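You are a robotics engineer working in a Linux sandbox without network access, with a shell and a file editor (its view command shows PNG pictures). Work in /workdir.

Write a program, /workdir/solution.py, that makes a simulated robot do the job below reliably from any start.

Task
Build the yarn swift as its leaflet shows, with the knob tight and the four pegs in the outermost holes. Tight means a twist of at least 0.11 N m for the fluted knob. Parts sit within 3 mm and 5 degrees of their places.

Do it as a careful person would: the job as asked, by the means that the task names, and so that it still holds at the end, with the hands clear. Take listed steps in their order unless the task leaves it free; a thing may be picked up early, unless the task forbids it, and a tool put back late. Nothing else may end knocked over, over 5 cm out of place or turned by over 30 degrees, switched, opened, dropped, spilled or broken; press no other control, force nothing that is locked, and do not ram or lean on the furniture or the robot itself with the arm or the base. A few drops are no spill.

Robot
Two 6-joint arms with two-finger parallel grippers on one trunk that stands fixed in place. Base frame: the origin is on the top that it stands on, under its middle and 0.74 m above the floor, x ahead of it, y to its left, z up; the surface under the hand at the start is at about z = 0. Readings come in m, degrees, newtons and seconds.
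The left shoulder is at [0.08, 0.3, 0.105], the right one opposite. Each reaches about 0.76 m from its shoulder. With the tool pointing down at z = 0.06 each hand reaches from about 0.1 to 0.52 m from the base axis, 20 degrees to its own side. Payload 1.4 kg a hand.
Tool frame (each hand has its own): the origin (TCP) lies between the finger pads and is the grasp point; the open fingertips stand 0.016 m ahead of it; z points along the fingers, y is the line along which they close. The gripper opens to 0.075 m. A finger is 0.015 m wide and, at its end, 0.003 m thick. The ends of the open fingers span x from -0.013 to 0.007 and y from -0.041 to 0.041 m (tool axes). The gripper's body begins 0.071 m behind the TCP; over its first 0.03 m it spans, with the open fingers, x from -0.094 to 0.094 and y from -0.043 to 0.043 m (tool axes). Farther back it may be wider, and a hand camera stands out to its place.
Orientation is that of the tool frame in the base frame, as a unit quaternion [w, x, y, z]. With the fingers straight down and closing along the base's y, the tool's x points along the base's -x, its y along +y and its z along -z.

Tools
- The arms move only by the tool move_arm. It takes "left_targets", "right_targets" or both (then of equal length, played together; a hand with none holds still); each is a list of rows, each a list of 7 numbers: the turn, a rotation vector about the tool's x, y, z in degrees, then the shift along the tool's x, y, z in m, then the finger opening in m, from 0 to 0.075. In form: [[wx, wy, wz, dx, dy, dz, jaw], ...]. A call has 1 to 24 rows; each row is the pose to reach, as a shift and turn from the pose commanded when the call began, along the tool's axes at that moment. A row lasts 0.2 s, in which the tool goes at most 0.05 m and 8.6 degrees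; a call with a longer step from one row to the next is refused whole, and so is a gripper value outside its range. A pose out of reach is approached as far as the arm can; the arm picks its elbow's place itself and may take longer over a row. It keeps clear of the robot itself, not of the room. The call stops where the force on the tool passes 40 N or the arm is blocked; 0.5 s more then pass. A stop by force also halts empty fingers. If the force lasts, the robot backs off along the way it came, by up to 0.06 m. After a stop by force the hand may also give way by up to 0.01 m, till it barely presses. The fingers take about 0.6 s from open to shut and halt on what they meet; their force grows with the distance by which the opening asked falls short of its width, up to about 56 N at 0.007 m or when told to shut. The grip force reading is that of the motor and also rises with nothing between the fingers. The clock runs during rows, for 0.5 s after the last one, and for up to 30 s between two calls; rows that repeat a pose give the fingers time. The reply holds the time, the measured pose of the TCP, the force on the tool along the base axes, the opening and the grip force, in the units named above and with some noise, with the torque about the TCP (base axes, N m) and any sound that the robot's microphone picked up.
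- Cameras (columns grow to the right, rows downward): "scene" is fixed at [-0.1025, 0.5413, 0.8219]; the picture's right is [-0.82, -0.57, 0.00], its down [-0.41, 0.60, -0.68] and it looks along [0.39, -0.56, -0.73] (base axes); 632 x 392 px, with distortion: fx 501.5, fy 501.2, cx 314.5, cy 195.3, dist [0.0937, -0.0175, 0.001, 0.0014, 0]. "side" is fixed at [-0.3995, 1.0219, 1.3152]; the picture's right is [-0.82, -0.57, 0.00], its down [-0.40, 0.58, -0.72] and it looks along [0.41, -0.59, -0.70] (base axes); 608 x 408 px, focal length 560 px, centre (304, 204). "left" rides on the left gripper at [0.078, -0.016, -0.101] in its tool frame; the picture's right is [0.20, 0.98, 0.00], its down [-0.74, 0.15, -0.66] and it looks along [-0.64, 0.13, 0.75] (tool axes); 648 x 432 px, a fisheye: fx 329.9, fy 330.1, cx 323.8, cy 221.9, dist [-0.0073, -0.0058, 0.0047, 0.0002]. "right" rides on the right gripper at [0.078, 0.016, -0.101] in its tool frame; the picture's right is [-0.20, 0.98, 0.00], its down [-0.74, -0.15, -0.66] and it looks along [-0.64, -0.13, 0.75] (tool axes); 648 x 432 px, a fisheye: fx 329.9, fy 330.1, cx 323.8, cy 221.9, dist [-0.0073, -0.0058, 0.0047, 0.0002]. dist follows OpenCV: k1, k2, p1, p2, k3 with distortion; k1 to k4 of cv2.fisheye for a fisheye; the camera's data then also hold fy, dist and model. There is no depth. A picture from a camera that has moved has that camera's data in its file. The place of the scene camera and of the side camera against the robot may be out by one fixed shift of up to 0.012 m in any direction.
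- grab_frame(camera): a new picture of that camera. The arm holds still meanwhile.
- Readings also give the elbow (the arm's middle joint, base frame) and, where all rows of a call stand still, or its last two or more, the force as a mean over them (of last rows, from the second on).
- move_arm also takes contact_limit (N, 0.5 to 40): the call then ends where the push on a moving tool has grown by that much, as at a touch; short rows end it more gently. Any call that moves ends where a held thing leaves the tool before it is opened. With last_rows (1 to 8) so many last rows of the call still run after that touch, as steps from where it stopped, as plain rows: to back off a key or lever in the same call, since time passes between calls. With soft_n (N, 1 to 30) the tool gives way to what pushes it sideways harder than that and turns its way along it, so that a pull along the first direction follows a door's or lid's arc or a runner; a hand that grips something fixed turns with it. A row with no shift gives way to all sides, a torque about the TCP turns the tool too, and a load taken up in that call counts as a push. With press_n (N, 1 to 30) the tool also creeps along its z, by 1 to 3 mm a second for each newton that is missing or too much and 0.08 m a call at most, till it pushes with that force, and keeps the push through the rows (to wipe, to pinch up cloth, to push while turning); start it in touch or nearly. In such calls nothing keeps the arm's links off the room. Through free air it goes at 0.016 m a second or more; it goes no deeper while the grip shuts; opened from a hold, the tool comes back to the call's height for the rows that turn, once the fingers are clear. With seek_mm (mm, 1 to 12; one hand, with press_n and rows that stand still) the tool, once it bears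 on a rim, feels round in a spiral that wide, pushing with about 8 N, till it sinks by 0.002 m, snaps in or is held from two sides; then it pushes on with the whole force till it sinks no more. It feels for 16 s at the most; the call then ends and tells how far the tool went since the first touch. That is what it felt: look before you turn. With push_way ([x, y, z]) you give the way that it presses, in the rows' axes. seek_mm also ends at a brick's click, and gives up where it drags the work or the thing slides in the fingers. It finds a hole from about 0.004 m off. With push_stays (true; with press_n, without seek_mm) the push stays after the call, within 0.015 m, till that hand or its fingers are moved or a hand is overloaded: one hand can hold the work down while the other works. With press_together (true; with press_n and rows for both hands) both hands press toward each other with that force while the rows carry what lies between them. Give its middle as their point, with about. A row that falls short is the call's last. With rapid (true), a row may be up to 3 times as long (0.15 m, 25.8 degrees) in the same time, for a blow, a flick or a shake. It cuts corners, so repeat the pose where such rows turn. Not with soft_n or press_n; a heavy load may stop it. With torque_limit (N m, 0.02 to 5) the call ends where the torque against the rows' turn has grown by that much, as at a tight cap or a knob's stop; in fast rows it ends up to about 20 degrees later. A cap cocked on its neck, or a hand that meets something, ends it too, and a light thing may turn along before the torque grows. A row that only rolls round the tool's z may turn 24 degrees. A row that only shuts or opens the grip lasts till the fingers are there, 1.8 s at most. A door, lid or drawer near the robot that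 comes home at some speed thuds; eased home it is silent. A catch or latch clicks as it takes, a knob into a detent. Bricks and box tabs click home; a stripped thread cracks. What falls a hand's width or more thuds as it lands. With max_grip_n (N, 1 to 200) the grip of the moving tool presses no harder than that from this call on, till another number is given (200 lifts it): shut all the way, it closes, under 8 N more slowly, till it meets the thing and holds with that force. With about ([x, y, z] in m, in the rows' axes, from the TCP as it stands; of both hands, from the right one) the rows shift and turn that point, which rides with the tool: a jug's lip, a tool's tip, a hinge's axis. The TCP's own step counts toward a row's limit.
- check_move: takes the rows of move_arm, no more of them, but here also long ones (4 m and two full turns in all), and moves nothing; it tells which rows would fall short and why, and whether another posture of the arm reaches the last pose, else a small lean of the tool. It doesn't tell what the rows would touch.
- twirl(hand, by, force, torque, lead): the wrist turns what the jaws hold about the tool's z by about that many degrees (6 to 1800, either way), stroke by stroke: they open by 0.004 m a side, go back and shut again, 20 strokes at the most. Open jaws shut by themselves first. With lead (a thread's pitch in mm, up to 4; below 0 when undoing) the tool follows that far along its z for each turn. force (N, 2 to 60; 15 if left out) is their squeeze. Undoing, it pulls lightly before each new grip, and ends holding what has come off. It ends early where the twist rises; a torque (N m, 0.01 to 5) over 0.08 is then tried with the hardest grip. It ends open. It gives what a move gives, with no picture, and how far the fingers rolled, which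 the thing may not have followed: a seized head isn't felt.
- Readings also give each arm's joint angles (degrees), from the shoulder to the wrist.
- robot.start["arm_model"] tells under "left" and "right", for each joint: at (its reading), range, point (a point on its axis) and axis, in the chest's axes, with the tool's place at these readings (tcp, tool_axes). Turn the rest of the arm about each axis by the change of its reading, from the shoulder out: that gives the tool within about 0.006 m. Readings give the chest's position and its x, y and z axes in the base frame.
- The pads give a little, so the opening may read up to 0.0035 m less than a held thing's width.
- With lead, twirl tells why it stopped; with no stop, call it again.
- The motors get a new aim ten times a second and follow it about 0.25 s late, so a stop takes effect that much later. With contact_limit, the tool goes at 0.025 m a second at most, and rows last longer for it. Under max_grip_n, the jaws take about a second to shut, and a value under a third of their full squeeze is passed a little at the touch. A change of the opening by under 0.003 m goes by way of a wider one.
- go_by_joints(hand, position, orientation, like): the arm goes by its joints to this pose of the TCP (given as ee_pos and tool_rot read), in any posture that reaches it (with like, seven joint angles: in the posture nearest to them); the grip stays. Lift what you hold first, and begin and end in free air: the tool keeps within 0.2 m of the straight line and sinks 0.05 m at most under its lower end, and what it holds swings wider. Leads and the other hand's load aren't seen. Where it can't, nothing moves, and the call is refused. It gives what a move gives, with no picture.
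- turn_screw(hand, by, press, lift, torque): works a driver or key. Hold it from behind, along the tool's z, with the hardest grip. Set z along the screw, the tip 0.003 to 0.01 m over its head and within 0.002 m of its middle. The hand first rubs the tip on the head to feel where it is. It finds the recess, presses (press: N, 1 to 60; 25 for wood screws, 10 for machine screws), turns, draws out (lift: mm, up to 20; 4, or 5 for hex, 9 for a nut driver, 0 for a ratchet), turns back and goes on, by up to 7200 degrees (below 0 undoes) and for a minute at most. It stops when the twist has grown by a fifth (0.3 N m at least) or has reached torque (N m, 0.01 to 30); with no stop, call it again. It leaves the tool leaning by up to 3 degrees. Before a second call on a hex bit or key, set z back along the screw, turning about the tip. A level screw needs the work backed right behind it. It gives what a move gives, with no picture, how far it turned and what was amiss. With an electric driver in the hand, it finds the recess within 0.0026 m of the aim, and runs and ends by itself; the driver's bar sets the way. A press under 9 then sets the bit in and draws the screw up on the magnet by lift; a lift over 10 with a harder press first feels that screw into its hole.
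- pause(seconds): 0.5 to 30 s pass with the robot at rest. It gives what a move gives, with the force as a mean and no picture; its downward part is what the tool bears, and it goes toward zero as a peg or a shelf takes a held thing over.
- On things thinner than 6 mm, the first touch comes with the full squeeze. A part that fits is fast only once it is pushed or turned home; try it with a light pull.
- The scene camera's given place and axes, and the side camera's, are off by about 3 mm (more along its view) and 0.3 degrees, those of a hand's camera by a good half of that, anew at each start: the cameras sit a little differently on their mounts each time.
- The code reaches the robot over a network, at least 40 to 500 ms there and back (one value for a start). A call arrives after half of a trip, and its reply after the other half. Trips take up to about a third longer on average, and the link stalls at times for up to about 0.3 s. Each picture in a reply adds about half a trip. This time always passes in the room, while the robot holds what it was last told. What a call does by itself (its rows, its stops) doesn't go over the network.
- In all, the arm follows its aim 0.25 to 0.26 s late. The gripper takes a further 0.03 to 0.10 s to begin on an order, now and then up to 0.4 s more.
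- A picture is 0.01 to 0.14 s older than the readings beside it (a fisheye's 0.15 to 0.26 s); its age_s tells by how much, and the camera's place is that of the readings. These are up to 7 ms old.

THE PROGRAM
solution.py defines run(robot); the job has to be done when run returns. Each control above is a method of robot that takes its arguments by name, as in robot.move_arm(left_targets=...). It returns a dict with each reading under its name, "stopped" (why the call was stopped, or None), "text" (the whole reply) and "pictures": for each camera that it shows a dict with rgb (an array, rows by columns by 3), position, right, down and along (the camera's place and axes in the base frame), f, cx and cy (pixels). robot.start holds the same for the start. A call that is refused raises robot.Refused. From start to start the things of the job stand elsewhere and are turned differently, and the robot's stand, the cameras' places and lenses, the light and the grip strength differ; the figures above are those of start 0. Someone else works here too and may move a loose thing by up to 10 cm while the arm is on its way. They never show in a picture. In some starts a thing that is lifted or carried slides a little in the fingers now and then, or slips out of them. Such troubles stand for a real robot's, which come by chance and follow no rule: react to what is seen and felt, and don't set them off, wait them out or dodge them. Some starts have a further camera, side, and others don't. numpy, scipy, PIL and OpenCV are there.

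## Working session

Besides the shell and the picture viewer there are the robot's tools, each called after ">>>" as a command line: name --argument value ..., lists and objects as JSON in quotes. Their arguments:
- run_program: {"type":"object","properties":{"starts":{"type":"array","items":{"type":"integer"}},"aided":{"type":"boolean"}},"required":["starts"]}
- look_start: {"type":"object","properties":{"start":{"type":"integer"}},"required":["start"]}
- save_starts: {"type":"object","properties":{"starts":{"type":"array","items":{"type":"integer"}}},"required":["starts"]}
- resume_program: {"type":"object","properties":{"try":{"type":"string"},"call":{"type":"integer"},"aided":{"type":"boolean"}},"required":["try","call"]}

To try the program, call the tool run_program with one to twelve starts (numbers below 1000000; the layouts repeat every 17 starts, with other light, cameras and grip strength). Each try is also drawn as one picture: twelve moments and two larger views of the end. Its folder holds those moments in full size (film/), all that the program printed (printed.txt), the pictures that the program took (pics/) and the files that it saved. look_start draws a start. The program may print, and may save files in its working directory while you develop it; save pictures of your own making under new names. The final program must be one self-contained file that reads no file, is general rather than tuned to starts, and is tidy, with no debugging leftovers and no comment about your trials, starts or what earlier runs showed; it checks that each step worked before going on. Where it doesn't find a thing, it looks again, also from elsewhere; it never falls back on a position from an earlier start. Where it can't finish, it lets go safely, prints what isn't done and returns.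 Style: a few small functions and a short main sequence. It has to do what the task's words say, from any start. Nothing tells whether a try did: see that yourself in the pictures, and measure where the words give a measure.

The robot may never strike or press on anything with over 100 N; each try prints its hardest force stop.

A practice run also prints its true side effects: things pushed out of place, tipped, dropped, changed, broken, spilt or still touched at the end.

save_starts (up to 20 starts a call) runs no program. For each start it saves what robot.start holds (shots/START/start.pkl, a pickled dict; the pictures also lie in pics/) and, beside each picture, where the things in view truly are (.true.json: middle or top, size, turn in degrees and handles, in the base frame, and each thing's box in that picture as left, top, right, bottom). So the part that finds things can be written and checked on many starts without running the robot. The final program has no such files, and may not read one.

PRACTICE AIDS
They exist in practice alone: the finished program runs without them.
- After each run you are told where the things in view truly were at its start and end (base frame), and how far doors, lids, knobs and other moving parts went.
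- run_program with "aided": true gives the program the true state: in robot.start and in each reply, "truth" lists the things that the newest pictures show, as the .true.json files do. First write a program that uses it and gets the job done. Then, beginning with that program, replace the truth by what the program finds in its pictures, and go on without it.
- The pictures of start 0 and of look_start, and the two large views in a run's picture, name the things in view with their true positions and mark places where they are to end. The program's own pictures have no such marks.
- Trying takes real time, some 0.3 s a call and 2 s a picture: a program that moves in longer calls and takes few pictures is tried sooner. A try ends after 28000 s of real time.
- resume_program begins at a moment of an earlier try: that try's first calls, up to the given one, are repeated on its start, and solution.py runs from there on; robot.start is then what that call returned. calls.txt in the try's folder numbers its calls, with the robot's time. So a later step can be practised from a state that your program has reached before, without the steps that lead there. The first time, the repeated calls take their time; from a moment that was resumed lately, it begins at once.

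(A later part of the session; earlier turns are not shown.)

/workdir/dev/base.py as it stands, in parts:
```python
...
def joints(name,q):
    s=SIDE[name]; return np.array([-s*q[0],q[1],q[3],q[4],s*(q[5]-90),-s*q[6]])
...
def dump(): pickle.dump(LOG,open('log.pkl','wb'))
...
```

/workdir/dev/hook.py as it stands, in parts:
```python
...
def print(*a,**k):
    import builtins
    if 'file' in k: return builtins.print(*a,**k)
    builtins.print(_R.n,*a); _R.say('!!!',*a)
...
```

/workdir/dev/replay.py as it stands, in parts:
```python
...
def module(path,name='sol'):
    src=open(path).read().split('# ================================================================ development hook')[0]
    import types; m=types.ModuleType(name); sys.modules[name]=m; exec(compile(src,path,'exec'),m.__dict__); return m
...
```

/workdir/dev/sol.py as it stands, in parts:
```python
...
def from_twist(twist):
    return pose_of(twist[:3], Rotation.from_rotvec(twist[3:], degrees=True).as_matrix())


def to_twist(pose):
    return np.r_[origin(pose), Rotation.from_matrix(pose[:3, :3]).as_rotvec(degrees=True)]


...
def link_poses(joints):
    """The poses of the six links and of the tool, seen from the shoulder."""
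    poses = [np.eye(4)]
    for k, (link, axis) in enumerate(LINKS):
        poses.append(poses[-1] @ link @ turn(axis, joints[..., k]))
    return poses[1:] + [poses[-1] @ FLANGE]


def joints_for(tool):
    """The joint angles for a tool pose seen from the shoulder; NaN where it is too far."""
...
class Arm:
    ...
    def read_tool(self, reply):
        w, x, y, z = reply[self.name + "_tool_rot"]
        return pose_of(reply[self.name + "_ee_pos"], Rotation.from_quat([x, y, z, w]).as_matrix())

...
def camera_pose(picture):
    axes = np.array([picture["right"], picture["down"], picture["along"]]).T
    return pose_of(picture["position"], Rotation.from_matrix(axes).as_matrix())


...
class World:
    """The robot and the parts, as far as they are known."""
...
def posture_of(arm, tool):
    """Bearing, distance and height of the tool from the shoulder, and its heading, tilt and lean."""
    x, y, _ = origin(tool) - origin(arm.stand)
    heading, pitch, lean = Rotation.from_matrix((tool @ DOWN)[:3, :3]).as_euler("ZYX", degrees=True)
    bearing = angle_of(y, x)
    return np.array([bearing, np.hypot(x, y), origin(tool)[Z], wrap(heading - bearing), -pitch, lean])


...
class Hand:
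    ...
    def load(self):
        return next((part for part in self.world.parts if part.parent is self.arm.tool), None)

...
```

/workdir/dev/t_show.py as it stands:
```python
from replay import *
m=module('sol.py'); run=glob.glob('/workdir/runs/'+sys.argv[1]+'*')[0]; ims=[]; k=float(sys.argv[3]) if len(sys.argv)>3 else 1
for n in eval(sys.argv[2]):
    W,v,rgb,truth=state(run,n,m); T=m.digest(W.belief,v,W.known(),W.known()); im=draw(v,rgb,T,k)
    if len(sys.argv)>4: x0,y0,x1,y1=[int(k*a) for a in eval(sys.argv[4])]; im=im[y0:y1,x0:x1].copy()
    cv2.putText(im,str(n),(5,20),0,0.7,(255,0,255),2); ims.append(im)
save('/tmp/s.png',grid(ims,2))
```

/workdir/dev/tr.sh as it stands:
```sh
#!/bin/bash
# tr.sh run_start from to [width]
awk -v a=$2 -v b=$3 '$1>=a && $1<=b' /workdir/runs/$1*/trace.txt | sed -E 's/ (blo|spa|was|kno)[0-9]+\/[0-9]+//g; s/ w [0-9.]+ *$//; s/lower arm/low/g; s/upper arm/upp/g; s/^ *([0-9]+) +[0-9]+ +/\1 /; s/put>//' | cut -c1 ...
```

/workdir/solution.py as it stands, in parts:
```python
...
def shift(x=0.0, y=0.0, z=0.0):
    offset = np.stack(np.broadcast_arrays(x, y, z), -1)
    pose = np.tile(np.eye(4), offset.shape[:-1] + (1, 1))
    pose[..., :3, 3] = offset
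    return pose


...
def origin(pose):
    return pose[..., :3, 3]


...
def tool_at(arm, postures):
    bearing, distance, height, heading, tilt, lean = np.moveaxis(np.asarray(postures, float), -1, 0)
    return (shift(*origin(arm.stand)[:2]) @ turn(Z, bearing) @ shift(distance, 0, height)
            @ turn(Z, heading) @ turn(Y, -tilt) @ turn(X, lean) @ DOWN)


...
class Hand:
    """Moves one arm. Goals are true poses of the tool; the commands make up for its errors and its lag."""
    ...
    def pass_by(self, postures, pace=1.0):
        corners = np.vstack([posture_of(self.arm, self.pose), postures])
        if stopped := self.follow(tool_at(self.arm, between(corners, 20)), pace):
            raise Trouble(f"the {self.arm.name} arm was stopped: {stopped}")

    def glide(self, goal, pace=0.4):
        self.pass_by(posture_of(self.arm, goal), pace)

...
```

```bash
cd /workdir/dev; cat > t_fr2.py <<'E'
import sys,re,glob,pickle,numpy as np
np.set_printoptions(precision=2,suppress=True,linewidth=200)
from replay import module
m=module('sol.py')
def series(run):
    """per arm: call no, commanded joints of every row, measured joints"""
    st,log=pickle.load(open(run+'/log.pkl','rb')); W=m.World(st); out={}
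    for arm in W.arms:
        cmd=arm.latest.copy(); S=[]
        for i,(n,kw,r) in enumerate(log):
            if n=='move_arm' and arm.name+'_targets' in kw:
                P=np.array([cmd@m.from_twist(np.roll(x[:6],3)) for x in kw[arm.name+'_targets']]); T=arm.read_tool(r)
                bad=r['stopped'] or any('out of reach' in k for k in r)
                S.append((i+1,m.joints_for(m.inv(arm.stand)@P),m.joints_for(m.inv(arm.stand)@T),bool(bad),r[arm.name+'_gripper_width'],r['time_s']))
                cmd=T if bad else P[-1]
            elif n=='grab_frame' and arm.name in r['pictures']:
                T=m.camera_pose(r['pictures'][arm.name])@m.inv(arm.mount); S.append((i+1,None,m.joints_for(m.inv(arm.stand)@T),False,0,0))
        out[arm.name]=S
    return out
if __name__=='__main__':
    S=series(glob.glob('/workdir/runs/'+sys.argv[1]+'*')[0])[sys.argv[2]]; a,b=int(sys.argv[3]),int(sys.argv[4]); ref=None
    for n,C,x,bad,w,t in S:
        if a<=n<=b:
            if ref is None: ref=x
            print(n,'cmd',(C[-1]-ref) if C is not None else ' '*36,'meas',x-ref)
E
python t_fr2.py 020_start37 left 374 400
```

```text
374 cmd [ 0.1926 -0.2862  0.0599 -0.2423 -0.2471  0.0922] meas [0. 0. 0. 0. 0. 0.]
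375 cmd [ 0.4076 -0.312   0.0534 -0.3937 -0.3443  0.2246] meas [ 0.2502 -0.0462  0.0948 -0.1398 -0.0636  0.1094]
376 cmd [ 0.4484 -0.3076 -0.0066 -0.4643 -0.3897  0.2818] meas [ 0.2651 -0.0182 -0.3136 -0.0295 -0.1011  0.0137]
377 cmd [ 0.4788 -0.3226  0.2183 -0.6107 -0.4093  0.4059] meas [ 0.254  -0.0559 -0.2483 -0.165  -0.0709  0.0127]
378 cmd [ 0.5169 -0.3113  0.3975 -0.6623 -0.4502  0.5307] meas [ 0.4738 -0.003   0.1049 -0.363  -0.2236  0.1895]
379 cmd [ 0.4011 -0.3367  0.3279 -0.5734 -0.385   0.5316] meas [ 0.4298 -0.0504  0.3162 -0.5252 -0.2031  0.1506]
380 cmd                                      meas [ 0.4499  0.0794  0.0535 -0.3521 -0.3218  0.2291]
381 cmd [ 0.2133 -0.7719  0.7502 -0.7892 -0.3496  0.4845] meas [ 0.3434 -0.4301  0.8277 -0.8952 -0.3049  0.3974]
382 cmd [ 0.116  -0.8094  0.6245 -0.6214 -0.2371  0.2873] meas [ 0.3478 -0.3731  0.725  -0.6327 -0.3562  0.3842]
383 cmd [ 0.0157 -0.8866  0.5705 -0.6374 -0.0888  0.0993] meas [ 0.2597 -0.2777  0.301  -0.3008 -0.315   0.3062]
384 cmd [-0.0232 -1.0309  0.8137 -0.8857  0.031  -0.0341] meas [ 0.2106 -0.5852  0.6083 -0.6769 -0.326   0.2728]
385 cmd [-0.0279 -0.9602  0.8421 -0.8706  0.1586 -0.1442] meas [ 0.2217 -0.574   0.6089 -0.6643 -0.1948  0.1985]
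386 cmd [-0.0404 -0.8972  0.87   -0.8645  0.1943 -0.2023] meas [ 0.19   -0.9429  1.5479 -1.212   0.39   -0.1675]
387 cmd                                      meas [ 0.0914 -0.7262  1.0404 -0.8739  0.2467 -0.1369]
388 cmd [-0.1465 -0.6667  0.3442 -0.6746 -0.1788  0.1209] meas [-0.1306 -0.8645  0.9299 -0.9545  0.2641 -0.0312]
389 cmd [ 0.0064 -0.4643  0.2212 -0.6061 -0.4632  0.3114] meas [ 0.0671 -0.6961  0.4664 -0.6602 -0.3443  0.2477]
390 cmd [ 0.0201 -0.3808  0.4252 -0.7451 -0.3204  0.307 ] meas [ 0.0583 -0.7171  0.6627 -0.8351 -0.3401  0.2399]
391 cmd [ 0.0402 -0.2823  0.4912 -0.7613 -0.1809  0.308 ] meas [ 0.1318 -0.1739  0.1638 -0.3959 -0.3664  0.2861]
392 cmd [ 0.0081 -0.565   0.9086 -1.0863 -0.0218  0.277 ] meas [ 0.013  -0.5253  1.181  -1.2268  0.0643  0.289 ]
393 cmd [ 0.0584 -0.6028  0.6166 -0.8311 -0.1627  0.2442] meas [-0.0355 -0.5277  1.1135 -1.1548  0.0872  0.2462]
394 cmd                                      meas [ 0.0233 -0.3363  0.6401 -0.8448 -0.1772  0.3273]
395 cmd [ 0.2809 -0.8726  0.8506 -1.0464 -0.4784  0.314 ] meas [ 0.1107 -0.6231  1.2013 -1.2867 -0.0372  0.2469]
396 cmd [ 0.3591 -1.006   0.8803 -1.0438 -0.6589  0.3615] meas [ 0.2697 -0.5236  0.9568 -0.9778 -0.4588  0.1685]
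397 cmd [ 0.3259 -1.2092  1.0817 -1.2576 -0.544   0.4639] meas [ 0.4059 -1.1077  1.4838 -1.4648 -0.6416  0.2893]
398 cmd [ 0.1968 -1.0041  0.9154 -1.1312 -0.3005  0.4818] meas [ 0.2005 -0.7807  0.5959 -0.7972 -0.1385  0.3277]
399 cmd [ 0.2111 -1.0285  1.3718 -1.4727 -0.4084  0.4728] meas [ 0.2082 -0.8703  1.1092 -1.0845 -0.1669  0.315 ]
400 cmd [ 0.22   -0.9901  1.4689 -1.613  -0.4966  0.4727] meas [ 0.2082 -0.8064  1.0866 -1.1258 -0.1669  0.3149]
```

```bash
cd /workdir/dev; python - <<'E'
from t_fr2 import *
run=glob.glob('/workdir/runs/020_start37*')[0]
st,log=pickle.load(open(run+'/log.pkl','rb')); W=m.World(st); arm=W.arms[0]
S={n:(C,x) for n,C,x,*_ in series(run)['left']}
for i in range(380,401):
    n,kw,r=log[i-1]
    if n=='move_arm':
        P=arm.stand@m.link_poses(S[i][0][-1])[-1]
        print(i,r['time_s'],len(kw['left_targets']),'cmd',(1000*P[:3,3]).round(1),'meas',r['left_ee_pos'],r['left_tool_rot'],r['left_joint angles'],r['left_wrist_force'])
    else:
        T=m.camera_pose(r['pictures']['left'])@m.inv(arm.mount); print(i,'pic',(1000*T[:3,3]).round(1),S[i][1],r['pictures']['left']['age_s'])
print(log[385][2]['text'])
E
```

```text
380 pic [489.6 160.  178.4] [-18.1483  25.9757  61.9071  64.318    2.4096  -8.1223] 0.232
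381 788.5 3 cmd [487.7 158.8 181.6] meas [0.4887, 0.1596, 0.1787] [0.241, 0.082, 0.967, -0.035] [18.3, 25.5, 0.0, 62.6, 63.9, 92.5, 8.0] [1.6, 0.0, 0.8]
382 789.8 3 cmd [487.2 158.3 182.3] meas [0.488, 0.1597, 0.1785] [0.239, 0.082, 0.967, -0.035] [18.3, 25.5, 0.0, 62.5, 64.1, 92.5, 8.0] [-0.3, 0.8, 0.0]
383 791.0 3 cmd [487.2 157.8 183.2] meas [0.4878, 0.1591, 0.1797] [0.239, 0.082, 0.967, -0.035] [18.3, 25.5, 0.0, 62.3, 64.3, 92.5, 8.0] [-0.4, -0.9, -0.7]
384 792.3 3 cmd [487.3 157.7 183.3] meas [0.4879, 0.1586, 0.1808] [0.242, 0.082, 0.966, -0.036] [18.4, 25.2, 0.0, 62.6, 63.9, 92.5, 8.1] [1.1, -0.6, 1.2]
385 793.6 3 cmd [487.3 158.  182.6] meas [0.488, 0.159, 0.1807] [0.242, 0.081, 0.966, -0.035] [18.4, 25.2, 0.0, 62.7, 63.9, 92.5, 8.1] [1.6, -0.5, 1.2]
386 794.9 3 cmd [487.3 157.9 182. ] meas [0.4875, 0.1604, 0.179] [0.243, 0.077, 0.967, -0.031] [18.4, 25.0, 0.0, 63.3, 63.5, 93.1, 8.5] [-6.5, 2.1, -4.5]
387 pic [487.5 159.2 179.7] [-18.5068  25.1702  62.894   63.7961   2.9781  -8.4883] 0.235
388 801.6 3 cmd [487.7 156.  182.9] meas [0.4874, 0.1575, 0.1815] [0.245, 0.081, 0.966, -0.033] [18.7, 25.0, 0.0, 62.8, 63.6, 93.0, 8.4] [-1.4, 0.5, -1.2]
389 802.9 3 cmd [488.2 156.4 181.9] meas [0.4877, 0.1574, 0.1824] [0.244, 0.083, 0.966, -0.037] [18.5, 25.2, 0.0, 62.3, 64.0, 92.4, 8.1] [0.2, -0.7, 0.7]
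390 804.1 3 cmd [488.4 156.9 180.4] meas [0.4878, 0.1573, 0.1817] [0.244, 0.083, 0.966, -0.037] [18.5, 25.2, 0.0, 62.5, 63.8, 92.4, 8.1] [0.5, 0.5, 0.7]
391 805.4 3 cmd [488.6 157.4 179.3] meas [0.4883, 0.1577, 0.1798] [0.24, 0.083, 0.967, -0.036] [18.5, 25.8, 0.0, 61.9, 64.4, 92.4, 8.1] [-1.8, 0.3, -1.2]
392 806.7 3 cmd [488.5 157.7 179.5] meas [0.4884, 0.158, 0.1779] [0.242, 0.083, 0.966, -0.033] [18.6, 25.4, 0.0, 63.0, 63.5, 92.7, 8.1] [1.7, 0.4, 0.6]
393 808.0 3 cmd [488.2 157.7 181.1] meas [0.4882, 0.1577, 0.1782] [0.242, 0.083, 0.966, -0.033] [18.6, 25.4, 0.0, 62.9, 63.5, 92.7, 8.1] [-0.6, 0.6, -0.6]
394 pic [488.4 157.4 179. ] [-18.575   25.5601  62.4938  63.8253   2.5541  -8.0241] 0.234
395 815.1 3 cmd [488.3 158.6 182.1] meas [0.4886, 0.1584, 0.1786] [0.243, 0.082, 0.966, -0.034] [18.5, 25.3, 0.0, 62.9, 63.5, 92.6, 8.1] [0.5, -1.0, 0.7]
396 816.4 3 cmd [488.1 158.8 182.9] meas [0.4882, 0.1585, 0.1788] [0.241, 0.081, 0.967, -0.037] [18.3, 25.4, 0.0, 62.8, 63.7, 92.2, 8.1] [-0.2, -0.7, -0.9]
397 817.6 3 cmd [488.2 159.  183.6] meas [0.4881, 0.1592, 0.1809] [0.245, 0.081, 0.965, -0.039] [18.2, 24.8, 0.0, 63.2, 63.3, 92.2, 8.1] [1.5, -1.0, 0.3]
398 818.9 3 cmd [488.3 158.6 182.8] meas [0.4883, 0.159, 0.1825] [0.245, 0.082, 0.965, -0.035] [18.4, 25.1, 0.0, 62.5, 63.9, 92.6, 8.1] [-1.3, 1.1, -1.1]
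399 820.2 3 cmd [488.3 158.4 180.9] meas [0.4879, 0.1591, 0.1807] [0.244, 0.082, 0.966, -0.035] [18.4, 25.0, 0.0, 62.9, 63.6, 92.6, 8.1] [1.3, -0.1, 0.9]
400 821.5 3 cmd [488.6 158.1 180.3] meas [0.4882, 0.159, 0.1804] [0.244, 0.082, 0.966, -0.035] [18.4, 25.0, 0.0, 63.0, 63.5, 92.6, 8.1] [0.1, 0.2, 0.8]
time_s: 794.9
left_ee_pos: [0.4875, 0.1604, 0.179]
left_tool_rot: [0.243, 0.077, 0.967, -0.031]
left_wrist_force: [-6.5, 2.1, -4.5]
left_mean force: [4.22, -0.81, 2.19]
left_wrist_torque: [-0.05, -0.06, 0.02]
left_gripper_width: 0.0195
left_grip_force: 56.4
left_joint angles: [18.4, 25.0, 0.0, 63.3, 63.5, 93.1, 8.5]
left_elbow: [0.185, 0.2578, 0.344]
right_ee_pos: [0.155, -0.4399, 0.2001]
right_tool_rot: [0.221, 0.518, 0.817, -0.12]
right_wrist_force: [-0.1, 0.3, -0.2]
right_mean force: [0.09, 0.34, 0.15]
right_wrist_torque: [-0.01, 0.01, -0.02]
right_gripper_width: 0.0638
right_grip_force: 0.1
right_joint angles: [-55.5, -36.1, 0.0, 113.2, 73.7, 92.6, 8.6]
right_elbow: [-0.0169, -0.1879, 0.318]
left joints allow a turn about the tool's z of: [130.0, -110.0]
chest position: [0.0, 0.0001, 0.1049]
chest axes: [[1.0, 0.0, 0.0], [0.0, 1.0, 0.0], [0.0, 0.0, 1.0]]
```

```bash
cd /workdir/dev; cat > t_osc.py <<'E'
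from t_fr2 import *
rows=[]
for run in sorted(glob.glob('/workdir/runs/020_*')):
    st,log=pickle.load(open(run+'/log.pkl','rb')); W=m.World(st)
    for i in range(1,len(log)):
        n,kw,r=log[i]; p,pk,pr=log[i-1]
        if n=='grab_frame' and p=='move_arm' and kw['camera']+'_targets' in pk:
            arm=[a for a in W.arms if a.name==kw['camera']][0]
            T=m.camera_pose(r['pictures'][arm.name])@m.inv(arm.mount); A=arm.read_tool(pr); d=m.to_twist(m.inv(A)@T); po=m.posture_of(arm,T)
            rows.append((int(run[-2:]),i+1,1000*np.linalg.norm(d[:3]),np.linalg.norm(d[3:]),po[1],po[2],po[4],len(pk[arm.name+'_targets']),np.linalg.norm(np.subtract(pr[arm.name+'_wrist_force'],pr.get(arm.name+'_mean force',pr[arm.name+'_wrist_force'])))))
R=np.array(rows)
for lo in np.arange(0.1,0.6,0.05):
    s=(R[:,4]>=lo)&(R[:,4]<lo+0.05)
    if s.any(): print('%.2f n=%d'%(lo,s.sum()),'mm',np.percentile(R[s,2],[50,90,100]),'deg',np.percentile(R[s,3],[50,90,100]),'dF',np.percentile(R[s,8],[50,90,100]))
for k in np.unique(R[:,0]): s=R[:,0]==k; print(k,np.percentile(R[s,2],[50,90,100]),np.percentile(R[s,3],[50,90,100]))
print(R[np.argsort(-R[:,2])[:14]])
E
python t_osc.py
```

```text
0.15 n=157 mm [0.5708 1.1285 1.7008] deg [0.1073 0.1645 0.2579] dF [1.1658 2.0278 4.4687]
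0.20 n=128 mm [0.6468 0.9591 1.1882] deg [0.1138 0.1671 0.2119] dF [1.174  1.9158 3.1263]
0.25 n=132 mm [0.6831 1.099  1.424 ] deg [0.1166 0.1742 0.2225] dF [1.228  2.1676 4.0753]
0.30 n=210 mm [0.7266 1.1639 1.755 ] deg [0.1048 0.1703 0.3065] dF [1.4012 2.559  5.8448]
0.35 n=64 mm [0.4246 0.8674 1.4399] deg [0.0939 0.1638 0.1983] dF [1.4095 2.5586 5.2492]
0.40 n=191 mm [0.5178 0.9332 2.1617] deg [0.1212 0.1871 0.2725] dF [ 2.0682  3.8455 12.062 ]
0.45 n=210 mm [0.585  0.9832 1.8672] deg [0.1387 0.1975 0.2628] dF [ 2.3715  5.0613 15.4751]
0.50 n=25 mm [1.2154 1.4473 1.5353] deg [0.0811 0.1383 0.1729] dF [3.6992 5.5004 9.9941]
0.55 n=3 mm [0.6656 0.7528 0.7746] deg [0.1188 0.1924 0.2108] dF [ 4.7366 11.3628 13.0193]
34.0 [0.6346 1.3451 1.631 ] [0.1033 0.158  0.2006]
35.0 [0.6699 1.1685 1.4828] [0.0985 0.1476 0.2194]
36.0 [0.3968 0.6187 1.1695] [0.0864 0.1445 0.2004]
37.0 [0.5963 0.9976 1.8672] [0.1534 0.2082 0.2628]
38.0 [0.5713 0.9521 1.2807] [0.1242 0.1769 0.2579]
39.0 [0.4515 1.0196 1.3019] [0.0976 0.1703 0.2368]
40.0 [0.5643 0.8545 1.4399] [0.1233 0.1861 0.2434]
43.0 [0.8824 1.3021 1.755 ] [0.104  0.1708 0.3065]
48.0 [0.6858 1.0882 1.7008] [0.1055 0.1483 0.2006]
49.0 [0.6659 0.999  2.1617] [0.1071 0.1628 0.2725]
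[[ 49.     206.       2.1617   0.2725   0.406    0.0463   2.9399   4.       7.8015]
 [ 37.     186.       1.8672   0.1292   0.455    0.0486  10.6618   4.       1.8544]
 [ 37.     191.       1.8101   0.1697   0.4527   0.071   10.3448   6.       3.2395]
 [ 43.     126.       1.755    0.3065   0.3292   0.112   20.3417   3.       0.9098]
 [ 48.      10.       1.7008   0.0458   0.1714   0.1688   3.4433  11.       0.5239]
 [ 48.      23.       1.6519   0.1266   0.1704   0.1689   3.3422  11.       1.3509]
 [ 37.     184.       1.6452   0.2206   0.454    0.0743  10.601   15.       4.8165]
 [ 34.     181.       1.631    0.0788   0.4904   0.0468  10.9548   3.       1.6376]
 [ 34.     110.       1.5353   0.0377   0.5371   0.1094  33.8982   4.       3.4278]
 [ 49.     181.       1.4998   0.2198   0.4983   0.1382  24.1208   7.       1.2557]
 [ 35.      31.       1.4828   0.2194   0.1695   0.0717  12.5199  13.       4.4687]
 [ 43.      11.       1.4822   0.1935   0.1722   0.1687   3.3619  11.       1.8494]
 [ 34.      71.       1.4773   0.0617   0.5389   0.1249  34.2028   3.       9.9941]
 [ 34.     106.       1.476    0.1226   0.5379   0.1263  34.4226   3.       3.4051]]
```

```bash
cd /workdir/dev; cat > t_osc2.py <<'E'
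from t_fr2 import *
import cv2
rows=[]
for run in sorted(glob.glob('/workdir/runs/020_*'))[1:]:
    for name,S in series(run).items():
        for p,a,b in zip(S,S[1:],S[2:]):
            if a[1] is not None and b[1] is None and b[0]==a[0]+1 and not a[3]:
                rows.append([a[1][-1]-a[2],a[1][-1]-b[2],a[2]-p[2],a[2],np.full(6,a[4]),np.full(6,len(a[1]))])
R=np.array(rows); R=R[~np.isnan(R).any((1,2))]; R=R[abs(R[:,0]).max(1)<3]
im=np.full((600,1200,3),255,np.uint8)
for j in range(6):
    x0,y0=150+300*(j%4),150+300*(j//4)
    cv2.line(im,(x0-140,y0),(x0+140,y0),(200,200,200));cv2.line(im,(x0,y0-140),(x0,y0+140),(200,200,200));cv2.line(im,(x0-140,y0+140),(x0+140,y0-140),(200,200,200))
    for r in R: cv2.circle(im,(int(x0+110*r[0,j]),int(y0-110*r[1,j])),1,(255,0,0) if r[2,j]>0.5 else (0,0,255) if r[2,j]<-0.5 else (0,160,0),-1)
    s=abs(R[:,2,j])>1; e=s&(R[:,4,j]>0.055)
    print(j,'lag*dir at reply',np.percentile((R[:,0,j]*np.sign(R[:,2,j]))[e],[10,50,90]),'at picture',np.percentile((R[:,1,j]*np.sign(R[:,2,j]))[e],[10,50,90]))
cv2.imwrite('/tmp/s.png',im)
E
python t_osc2.py
```

```text
0 lag*dir at reply [-0.075   0.0875  0.2257] at picture [-0.1006  0.1052  0.21  ]
1 lag*dir at reply [-0.1124  0.1521  0.5049] at picture [-0.143   0.1542  0.5054]
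2 lag*dir at reply [-0.3358  0.1797  0.6459] at picture [-0.4403  0.1386  0.6236]
3 lag*dir at reply [-0.2684  0.156   0.5168] at picture [-0.3142  0.1443  0.4842]
4 lag*dir at reply [-0.0825  0.0881  0.2463] at picture [-0.0121  0.1248  0.2776]
5 lag*dir at reply [-0.0777  0.1816  0.3961] at picture [-0.0805  0.1855  0.3931]
```

View /tmp/s.png

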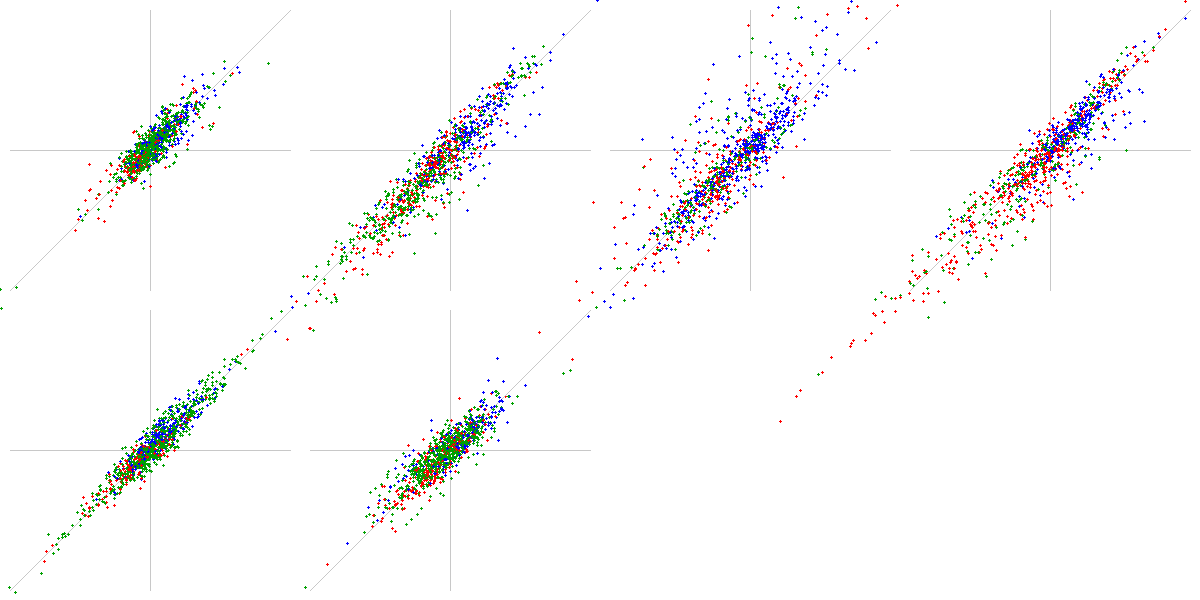

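```bash
cd /workdir/dev; cat > /tmp/t.py <<'E'
import sys; sys.path.insert(0,'/workdir/dev')
from t_fr2 import *
for run in sorted(glob.glob('/workdir/runs/020_*'))[2:8]:
    st,log=pickle.load(open(run+'/log.pkl','rb')); W=m.World(st)
    for arm in W.arms:
        D=[];B=[]
        for i in range(1,len(log)):
            n,kw,r=log[i]; p,pk,pr=log[i-1]
            if n=='grab_frame' and p=='move_arm' and kw['camera']==arm.name and arm.name+'_targets' in pk:
                T=m.camera_pose(r['pictures'][arm.name])@m.inv(arm.mount); A=arm.read_tool(pr); D.append(m.to_twist(m.inv(A)@T)*[1000,1000,1000,1,1,1]); B.append(1000*(T-A)[:3,3])
        D=np.array(D); print(run[-2:],arm.name[0],len(D),'mean',D.mean(0).round(2),'sd',D.std(0).round(2),'base mean',np.mean(B,0).round(2))
# the idle arm: how steady is its reading
st,log=pickle.load(open('/workdir/runs/020_start37/log.pkl','rb'))
print(np.array([r['right_ee_pos']+r['right_tool_rot'] for n,kw,r in log[340:400] if n=='move_arm']).std(0)*1000)
print(st['pictures']['left']['position'],st['left_ee_pos'],log[379][2]['pictures']['left']['position'],log[379][2]['pictures']['left']['right'])
E
python /tmp/t.py
```

```text
36 l 63 mean [ 0.15 -0.18 -0.02 -0.04 -0.04 -0.02] sd [0.27 0.2  0.2  0.05 0.04 0.05] base mean [-0.19  0.01 -0.01]
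36 r 18 mean [ 0.1   0.19 -0.06 -0.01 -0.04  0.01] sd [0.2  0.21 0.18 0.04 0.06 0.05] base mean [-0.08  0.06  0.03]
37 l 111 mean [-0.35 -0.06 -0.15  0.1   0.07  0.02] sd [0.35 0.27 0.23 0.06 0.05 0.05] base mean [ 0.11 -0.23  0.3 ]
37 r 48 mean [-0.65 -0.03  0.25  0.08  0.09  0.01] sd [0.36 0.35 0.22 0.06 0.05 0.05] base mean [ 0.37  0.62 -0.06]
38 l 181 mean [ 0.12 -0.34 -0.06 -0.    0.05 -0.09] sd [0.37 0.32 0.22 0.05 0.05 0.04] base mean [-0.25  0.15  0.01]
38 r 11 mean [ 0.07 -0.13  0.21 -0.04  0.04  0.01] sd [0.38 0.32 0.21 0.05 0.03 0.04] base mean [ 0.22 -0.18 -0.21]
39 l 6 mean [ 0.29 -0.38  0.27 -0.02 -0.02 -0.06] sd [0.42 0.35 0.19 0.05 0.09 0.02] base mean [-0.34  0.12 -0.32]
39 r 13 mean [ 0.01 -0.18 -0.05 -0.05 -0.02 -0.03] sd [0.27 0.45 0.23 0.08 0.06 0.03] base mean [ 0.28 -0.06  0.05]
40 l 105 mean [-0.48 -0.15 -0.24 -0.07  0.06  0.02] sd [0.25 0.24 0.21 0.06 0.06 0.05] base mean [ 0.11 -0.32  0.41]
40 r 58 mean [-0.07 -0.1   0.2   0.04 -0.07 -0.03] sd [0.25 0.19 0.15 0.06 0.05 0.05] base mean [ 0.18  0.07 -0.15]
43 l 128 mean [-0.65  0.09  0.29 -0.06 -0.06  0.02] sd [0.47 0.2  0.21 0.05 0.05 0.04] base mean [ 0.43 -0.54 -0.07]
43 r 6 mean [-0.36  0.39  0.25 -0.05 -0.    0.02] sd [0.49 0.24 0.27 0.05 0.03 0.03] base mean [ 0.06  0.68 -0.2 ]
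[0.0353 0.     0.     0.     0.     0.     0.    ]
[0.3218 0.2804 0.2211] [0.3985, 0.297, 0.1186] [0.3721 0.1647 0.2318] [-0.008   0.9925 -0.122 ]
```

```bash
cd /workdir/dev; cat build.py; cat > exp_step.py <<'E'


def run(robot):
    import pickle
    world = World(robot.start); hand = Hand(robot, world, world.arms[0]); arm = hand.arm; out = []
    hand.jaw = 0.0
    def note(tag):
        out.append((tag, hand.command.copy(), arm.joints.copy(), origin(link_poses(hand.command)[-1]), origin(link_poses(arm.joints)[-1])))
    def hold(tag, n):
        for _ in range(n):
            r = robot.pause(seconds=0.5); arm.note(arm.read_tool(r)); note(tag)
    for posture in ([-5, 0.45, 0.18, 9, 30, 0], [-20, 0.25, 0.18, 25, 20, 0]):
        hand.pass_by([posture]); note('arrive'); hold('hold', 6)
        goal = tool_at(arm, posture)
        for d in ([0,0,1],[0,0,2],[0,0,3],[0,0,2],[0,0,1],[0,0,0],[0,0,-1],[0,0,-2],[0,0,-3],[0,0,-5],[1,0,-5],[2,0,-5],[3,0,-5],[2,0,-5],[1,0,-5],[0,0,-5],[0,1,-5],[0,2,-5],[0,3,-5],[0,2,-5],[0,1,-5],[0,0,-5]):
            hand.glide(shift(*np.array(d)/1000) @ goal); note(str(d)); hold('   h', 2)
        for rep in range(5):
            hand.glide(shift(z=0.012) @ goal); note('up'); hand.glide(goal, 0.1); note('down'); hold('   h', 1)
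            hand.glide(shift(z=-0.008) @ goal, 0.1); note('in'); hold('   h', 1)
    pickle.dump(out, open('steps.pkl', 'wb'))
E
python build.py exp_step.py; tail -3 ../solution.py
```

```text
import glob,sys
src=''.join(open(f).read() for f in sorted(glob.glob('/workdir/dev/src/*.py')))
open('/workdir/dev/sol.py','w').write(src)
if len(sys.argv)>1:
    extra=''.join(open('/workdir/dev/'+f).read() for f in sys.argv[1:] if f!='clean')
    open('/workdir/solution.py','w').write(src+extra)
print(len(src.split('\n')),'lines')
1675 lines
            hand.glide(shift(z=0.012) @ goal); note('up'); hand.glide(goal, 0.1); note('down'); hold('   h', 1)
            hand.glide(shift(z=-0.008) @ goal, 0.1); note('in'); hold('   h', 1)
    pickle.dump(out, open('steps.pkl', 'wb'))
```

>>> run_program --starts '[37]'

```text
start 37: the program ran to its end; ended at 249 s after 196 calls; force stops 0; side effects: none; picture: runs/021_start37/film.png
truly, at the start (base frame, m): swift foot middle [0.346, 0.014, 0.045], turned 105.0 degrees; thick spacer middle [0.164, -0.011, 0.011], turned 8.0 degrees; nylon washer middle [0.156, 0.152, 0.004], turned -91.0 degrees; lower swift arm middle [0.5, 0.386, 0.01], turned -167.0 degrees; upper swift arm middle [0.356, -0.223, 0.01], turned -2.0 degrees; swift peg middle [0.235, 0.161, 0.072], turned -76.0 degrees; swift peg middle [0.279, 0.172, 0.072], turned -76.0 degrees; swift peg middle [0.323, 0.183, 0.072], turned -76.0 degrees; swift peg middle [0.366, 0.193, 0.072], turned -76.0 degrees; fluted knob middle [0.497, 0.27, 0.013], turned -127.0 degrees; peg block middle [0.301, 0.177, 0.012], turned -76.0 degrees; tulip bloom middle [0.4, 0.55, 0.02], turned -90.0 degrees; tulip bloom middle [0.3, 0.55, 0.02], turned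 -90.0 degrees; leaflet middle [0.644, 0.08, 0.133], turned -90.0 degrees; tulip bloom middle [0.35, 0.625, 0.02], turned -90.0 degrees; tulip bloom middle [0.45, 0.625, 0.02], turned -90.0 degrees
truly, at the end (base frame, m): swift foot middle [0.346, 0.014, 0.045], turned 105.0 degrees; thick spacer middle [0.164, -0.011, 0.011], turned 8.0 degrees; nylon washer middle [0.156, 0.152, 0.004], turned -91.0 degrees; lower swift arm middle [0.5, 0.386, 0.01], turned -167.0 degrees; upper swift arm middle [0.356, -0.223, 0.01], turned -2.0 degrees; swift peg middle [0.235, 0.161, 0.072], turned -76.0 degrees; swift peg middle [0.279, 0.172, 0.072], turned -76.0 degrees; swift peg middle [0.323, 0.183, 0.072], turned -76.0 degrees; swift peg middle [0.366, 0.193, 0.072], turned -76.0 degrees; fluted knob middle [0.497, 0.27, 0.013], turned -127.0 degrees; peg block middle [0.301, 0.177, 0.012], turned -76.0 degrees; tulip bloom middle [0.3, 0.55, 0.02], turned -90.0 degrees; leaflet middle [0.644, 0.08, 0.133], turned -90.0 degrees; tulip bloom middle [0.4, 0.55, 0.02], turned -90.0 degrees; tulip bloom middle [0.25, 0.625, 0.02], turned -90.0 degrees; tulip bloom middle [0.35, 0.625, 0.02], turned -90.0 degrees
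```

```bash
cd /workdir/dev; cat > /tmp/t.py <<'E'
import pickle,numpy as np,cv2
O=pickle.load(open('/workdir/runs/021_start37/steps.pkl','rb')); n=len(O)//2
im=np.full((900,1400,3),255,np.uint8)
for h,P in enumerate((O[:n],O[n:])):
    C=np.array([o[3] for o in P])*1000; M=np.array([o[4] for o in P])*1000; c0=C[0]
    for a in range(3):
        y0=60+h*450+a*130+(60 if a==2 else 0)
        cv2.line(im,(0,y0),(1400,y0),(200,200,200))
        for d in (-2,2): cv2.line(im,(0,y0+12*d),(1400,y0+12*d),(235,235,235))
        for A,col in ((C,(255,0,0)),(M,(0,0,255))):
            pts=np.int32([[10+14*i,y0-12*(v-c0[a])] for i,v in enumerate(A[:,a])]); cv2.polylines(im,[pts],False,col,1)
            for p,o in zip(pts,P): cv2.circle(im,tuple(map(int,p)),2 if 'h' in o[0] else 3,col,1 if 'h' in o[0] else -1)
cv2.imwrite('/tmp/s.png',im)
E
python /tmp/t.py
```

```text
(no output)
```

View /tmp/s.png

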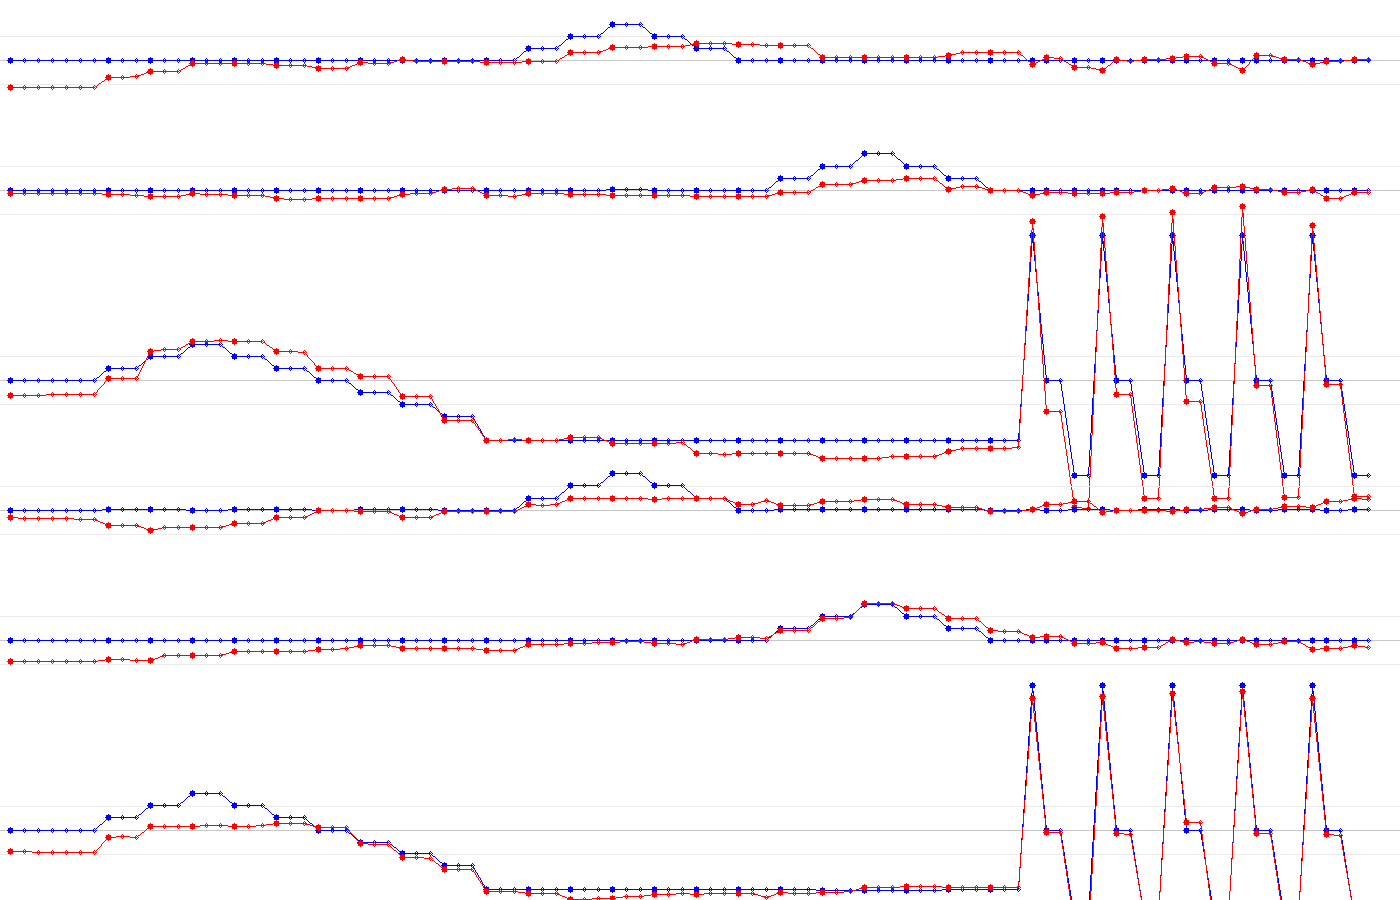

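```bash
cd /workdir/dev; export OMP_NUM_THREADS=1 OPENBLAS_NUM_THREADS=1; cp versions/v02.py /tmp/v02.py; python t_show.py 020_start37 "[354,380]" 3 "(220,40,430,260)" ; cp /tmp/s.png /tmp/a.png;  ./tr.sh 020_start38 446 500 250 | grep 'LOOK\|===\|!!!' | sed -E 's/ (foo|low|upp)[0-9]+\/[0-9]+//; s/ peg[0-9]+\/[0-9]+//g' | cut -c1-215 | head -14
```

```text
446 LOOK check_seat low98/40 upp97/64 peg err [3.7 3.1 -3.0] tilt 1.4/0 low err [2.9 1.8 -0.5] tilt 0.9/0 yaw 0.4
446 === PICK peg left [266.6 393.5 9.2] posture [24.73 0.23 0.12 -29.31 20.11 -0.86]
448 LOOK pick low96/71 upp100/57 peg err [0.9 1.3 -0.1] tilt 0.7/0
450 LOOK pick low94/71 upp100/57 peg err [0.5 1.1 -0.0] tilt 0.7/0
455 LOOK pick low95/71 upp100/65 peg*85/60 guess 45 0.84 inhand [49.8 -0.2 103.6] peg err [-3.4 0.9 0.9] tilt 5.4/0
455 === PUT peg left [122.9 93.2 52.9] posture [-73.05 0.21 0.17 11.06 26.92 -0.23]
458 LOOK align low92/55 upp100/93 peg*100/60 guess 3 0.96 inhand [40.3 0.7 108.3] off [3.2 -8.6 33.3] peg err [1.5 -0.4 0.1] tilt 6.6/7 upp err [1.2 -0.1 -0.6] tilt 1.0/0 yaw 0.4
465 LOOK align low92/55 upp100/87 peg*90/60 guess 0 1.00 inhand [39.8 0.8 109.1] off [-1.5 0.2 18.2] peg err [2.3 -1.9 -0.8] tilt 0.5/1 upp err [1.5 0.7 -0.7] tilt 0.9/0 yaw 0.6
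472 LOOK align low94/55 upp99/86 peg*88/61 guess 0 0.98 inhand [39.7 0.9 109.6] off [-0.8 0.5 17.9] peg err [2.5 -2.4 -0.3] tilt 0.5/1 upp err [1.4 0.6 -0.7] tilt 0.9/0 yaw 0.6
477 LOOK align low97/55 upp100/86 peg*90/60 guess 0 0.99 inhand [39.6 1.0 110.0] off [-0.5 0.7 18.6] peg err [2.8 -2.2 -0.6] tilt 0.5/2 upp err [1.6 0.1 -0.7] tilt 0.9/0 yaw 0.5
482 LOOK align low97/55 upp98/87 peg*92/61 guess 0 1.01 inhand [39.8 1.0 110.2] off [-0.5 -0.2 19.3] peg err [2.7 -2.4 -0.9] tilt 0.9/2 upp err [1.5 0.1 -0.7] tilt 1.0/0 yaw 0.4
484 LOOK lower low98/55 upp99/84 peg*90/60 guess 0 1.00 inhand [39.8 0.9 110.4] off [-0.7 1.6 15.6] peg err [3.1 -2.5 -0.8] tilt 0.9/2 upp err [1.3 0.2 -1.6] tilt 2.9/3 yaw -0.1
484 !!! the peg does not go down; trying again
485 === PUT peg left [123.7 90.6 43.0] posture [-75.08 0.21 0.16 12.38 23.01 2.84]
```

View /tmp/a.png

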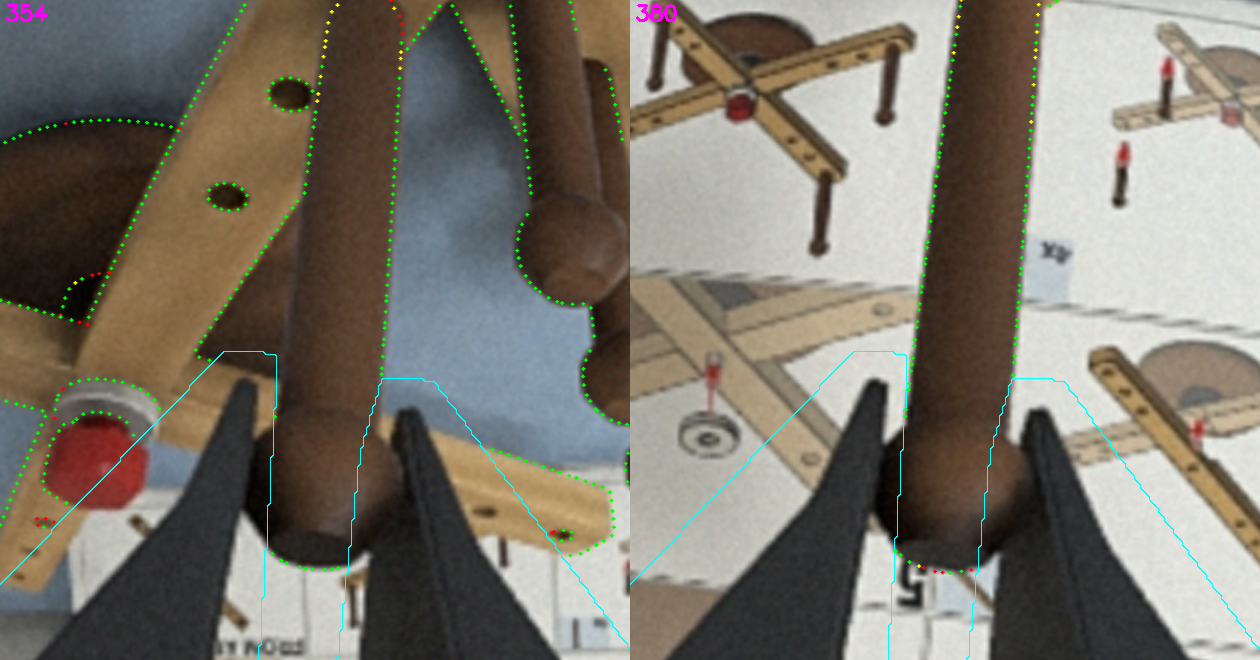

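```bash
cd /workdir/dev; export OMP_NUM_THREADS=1 OPENBLAS_NUM_THREADS=1; python t_show.py 020_start37 "[354,380,350,373]" 5 "(280,0,408,90)" ; cp /tmp/s.png /tmp/a.png; python t_show.py 020_start38 "[455,465,482,484]" 5 "(270,20,398,110)"
```

```text
(no output)
```

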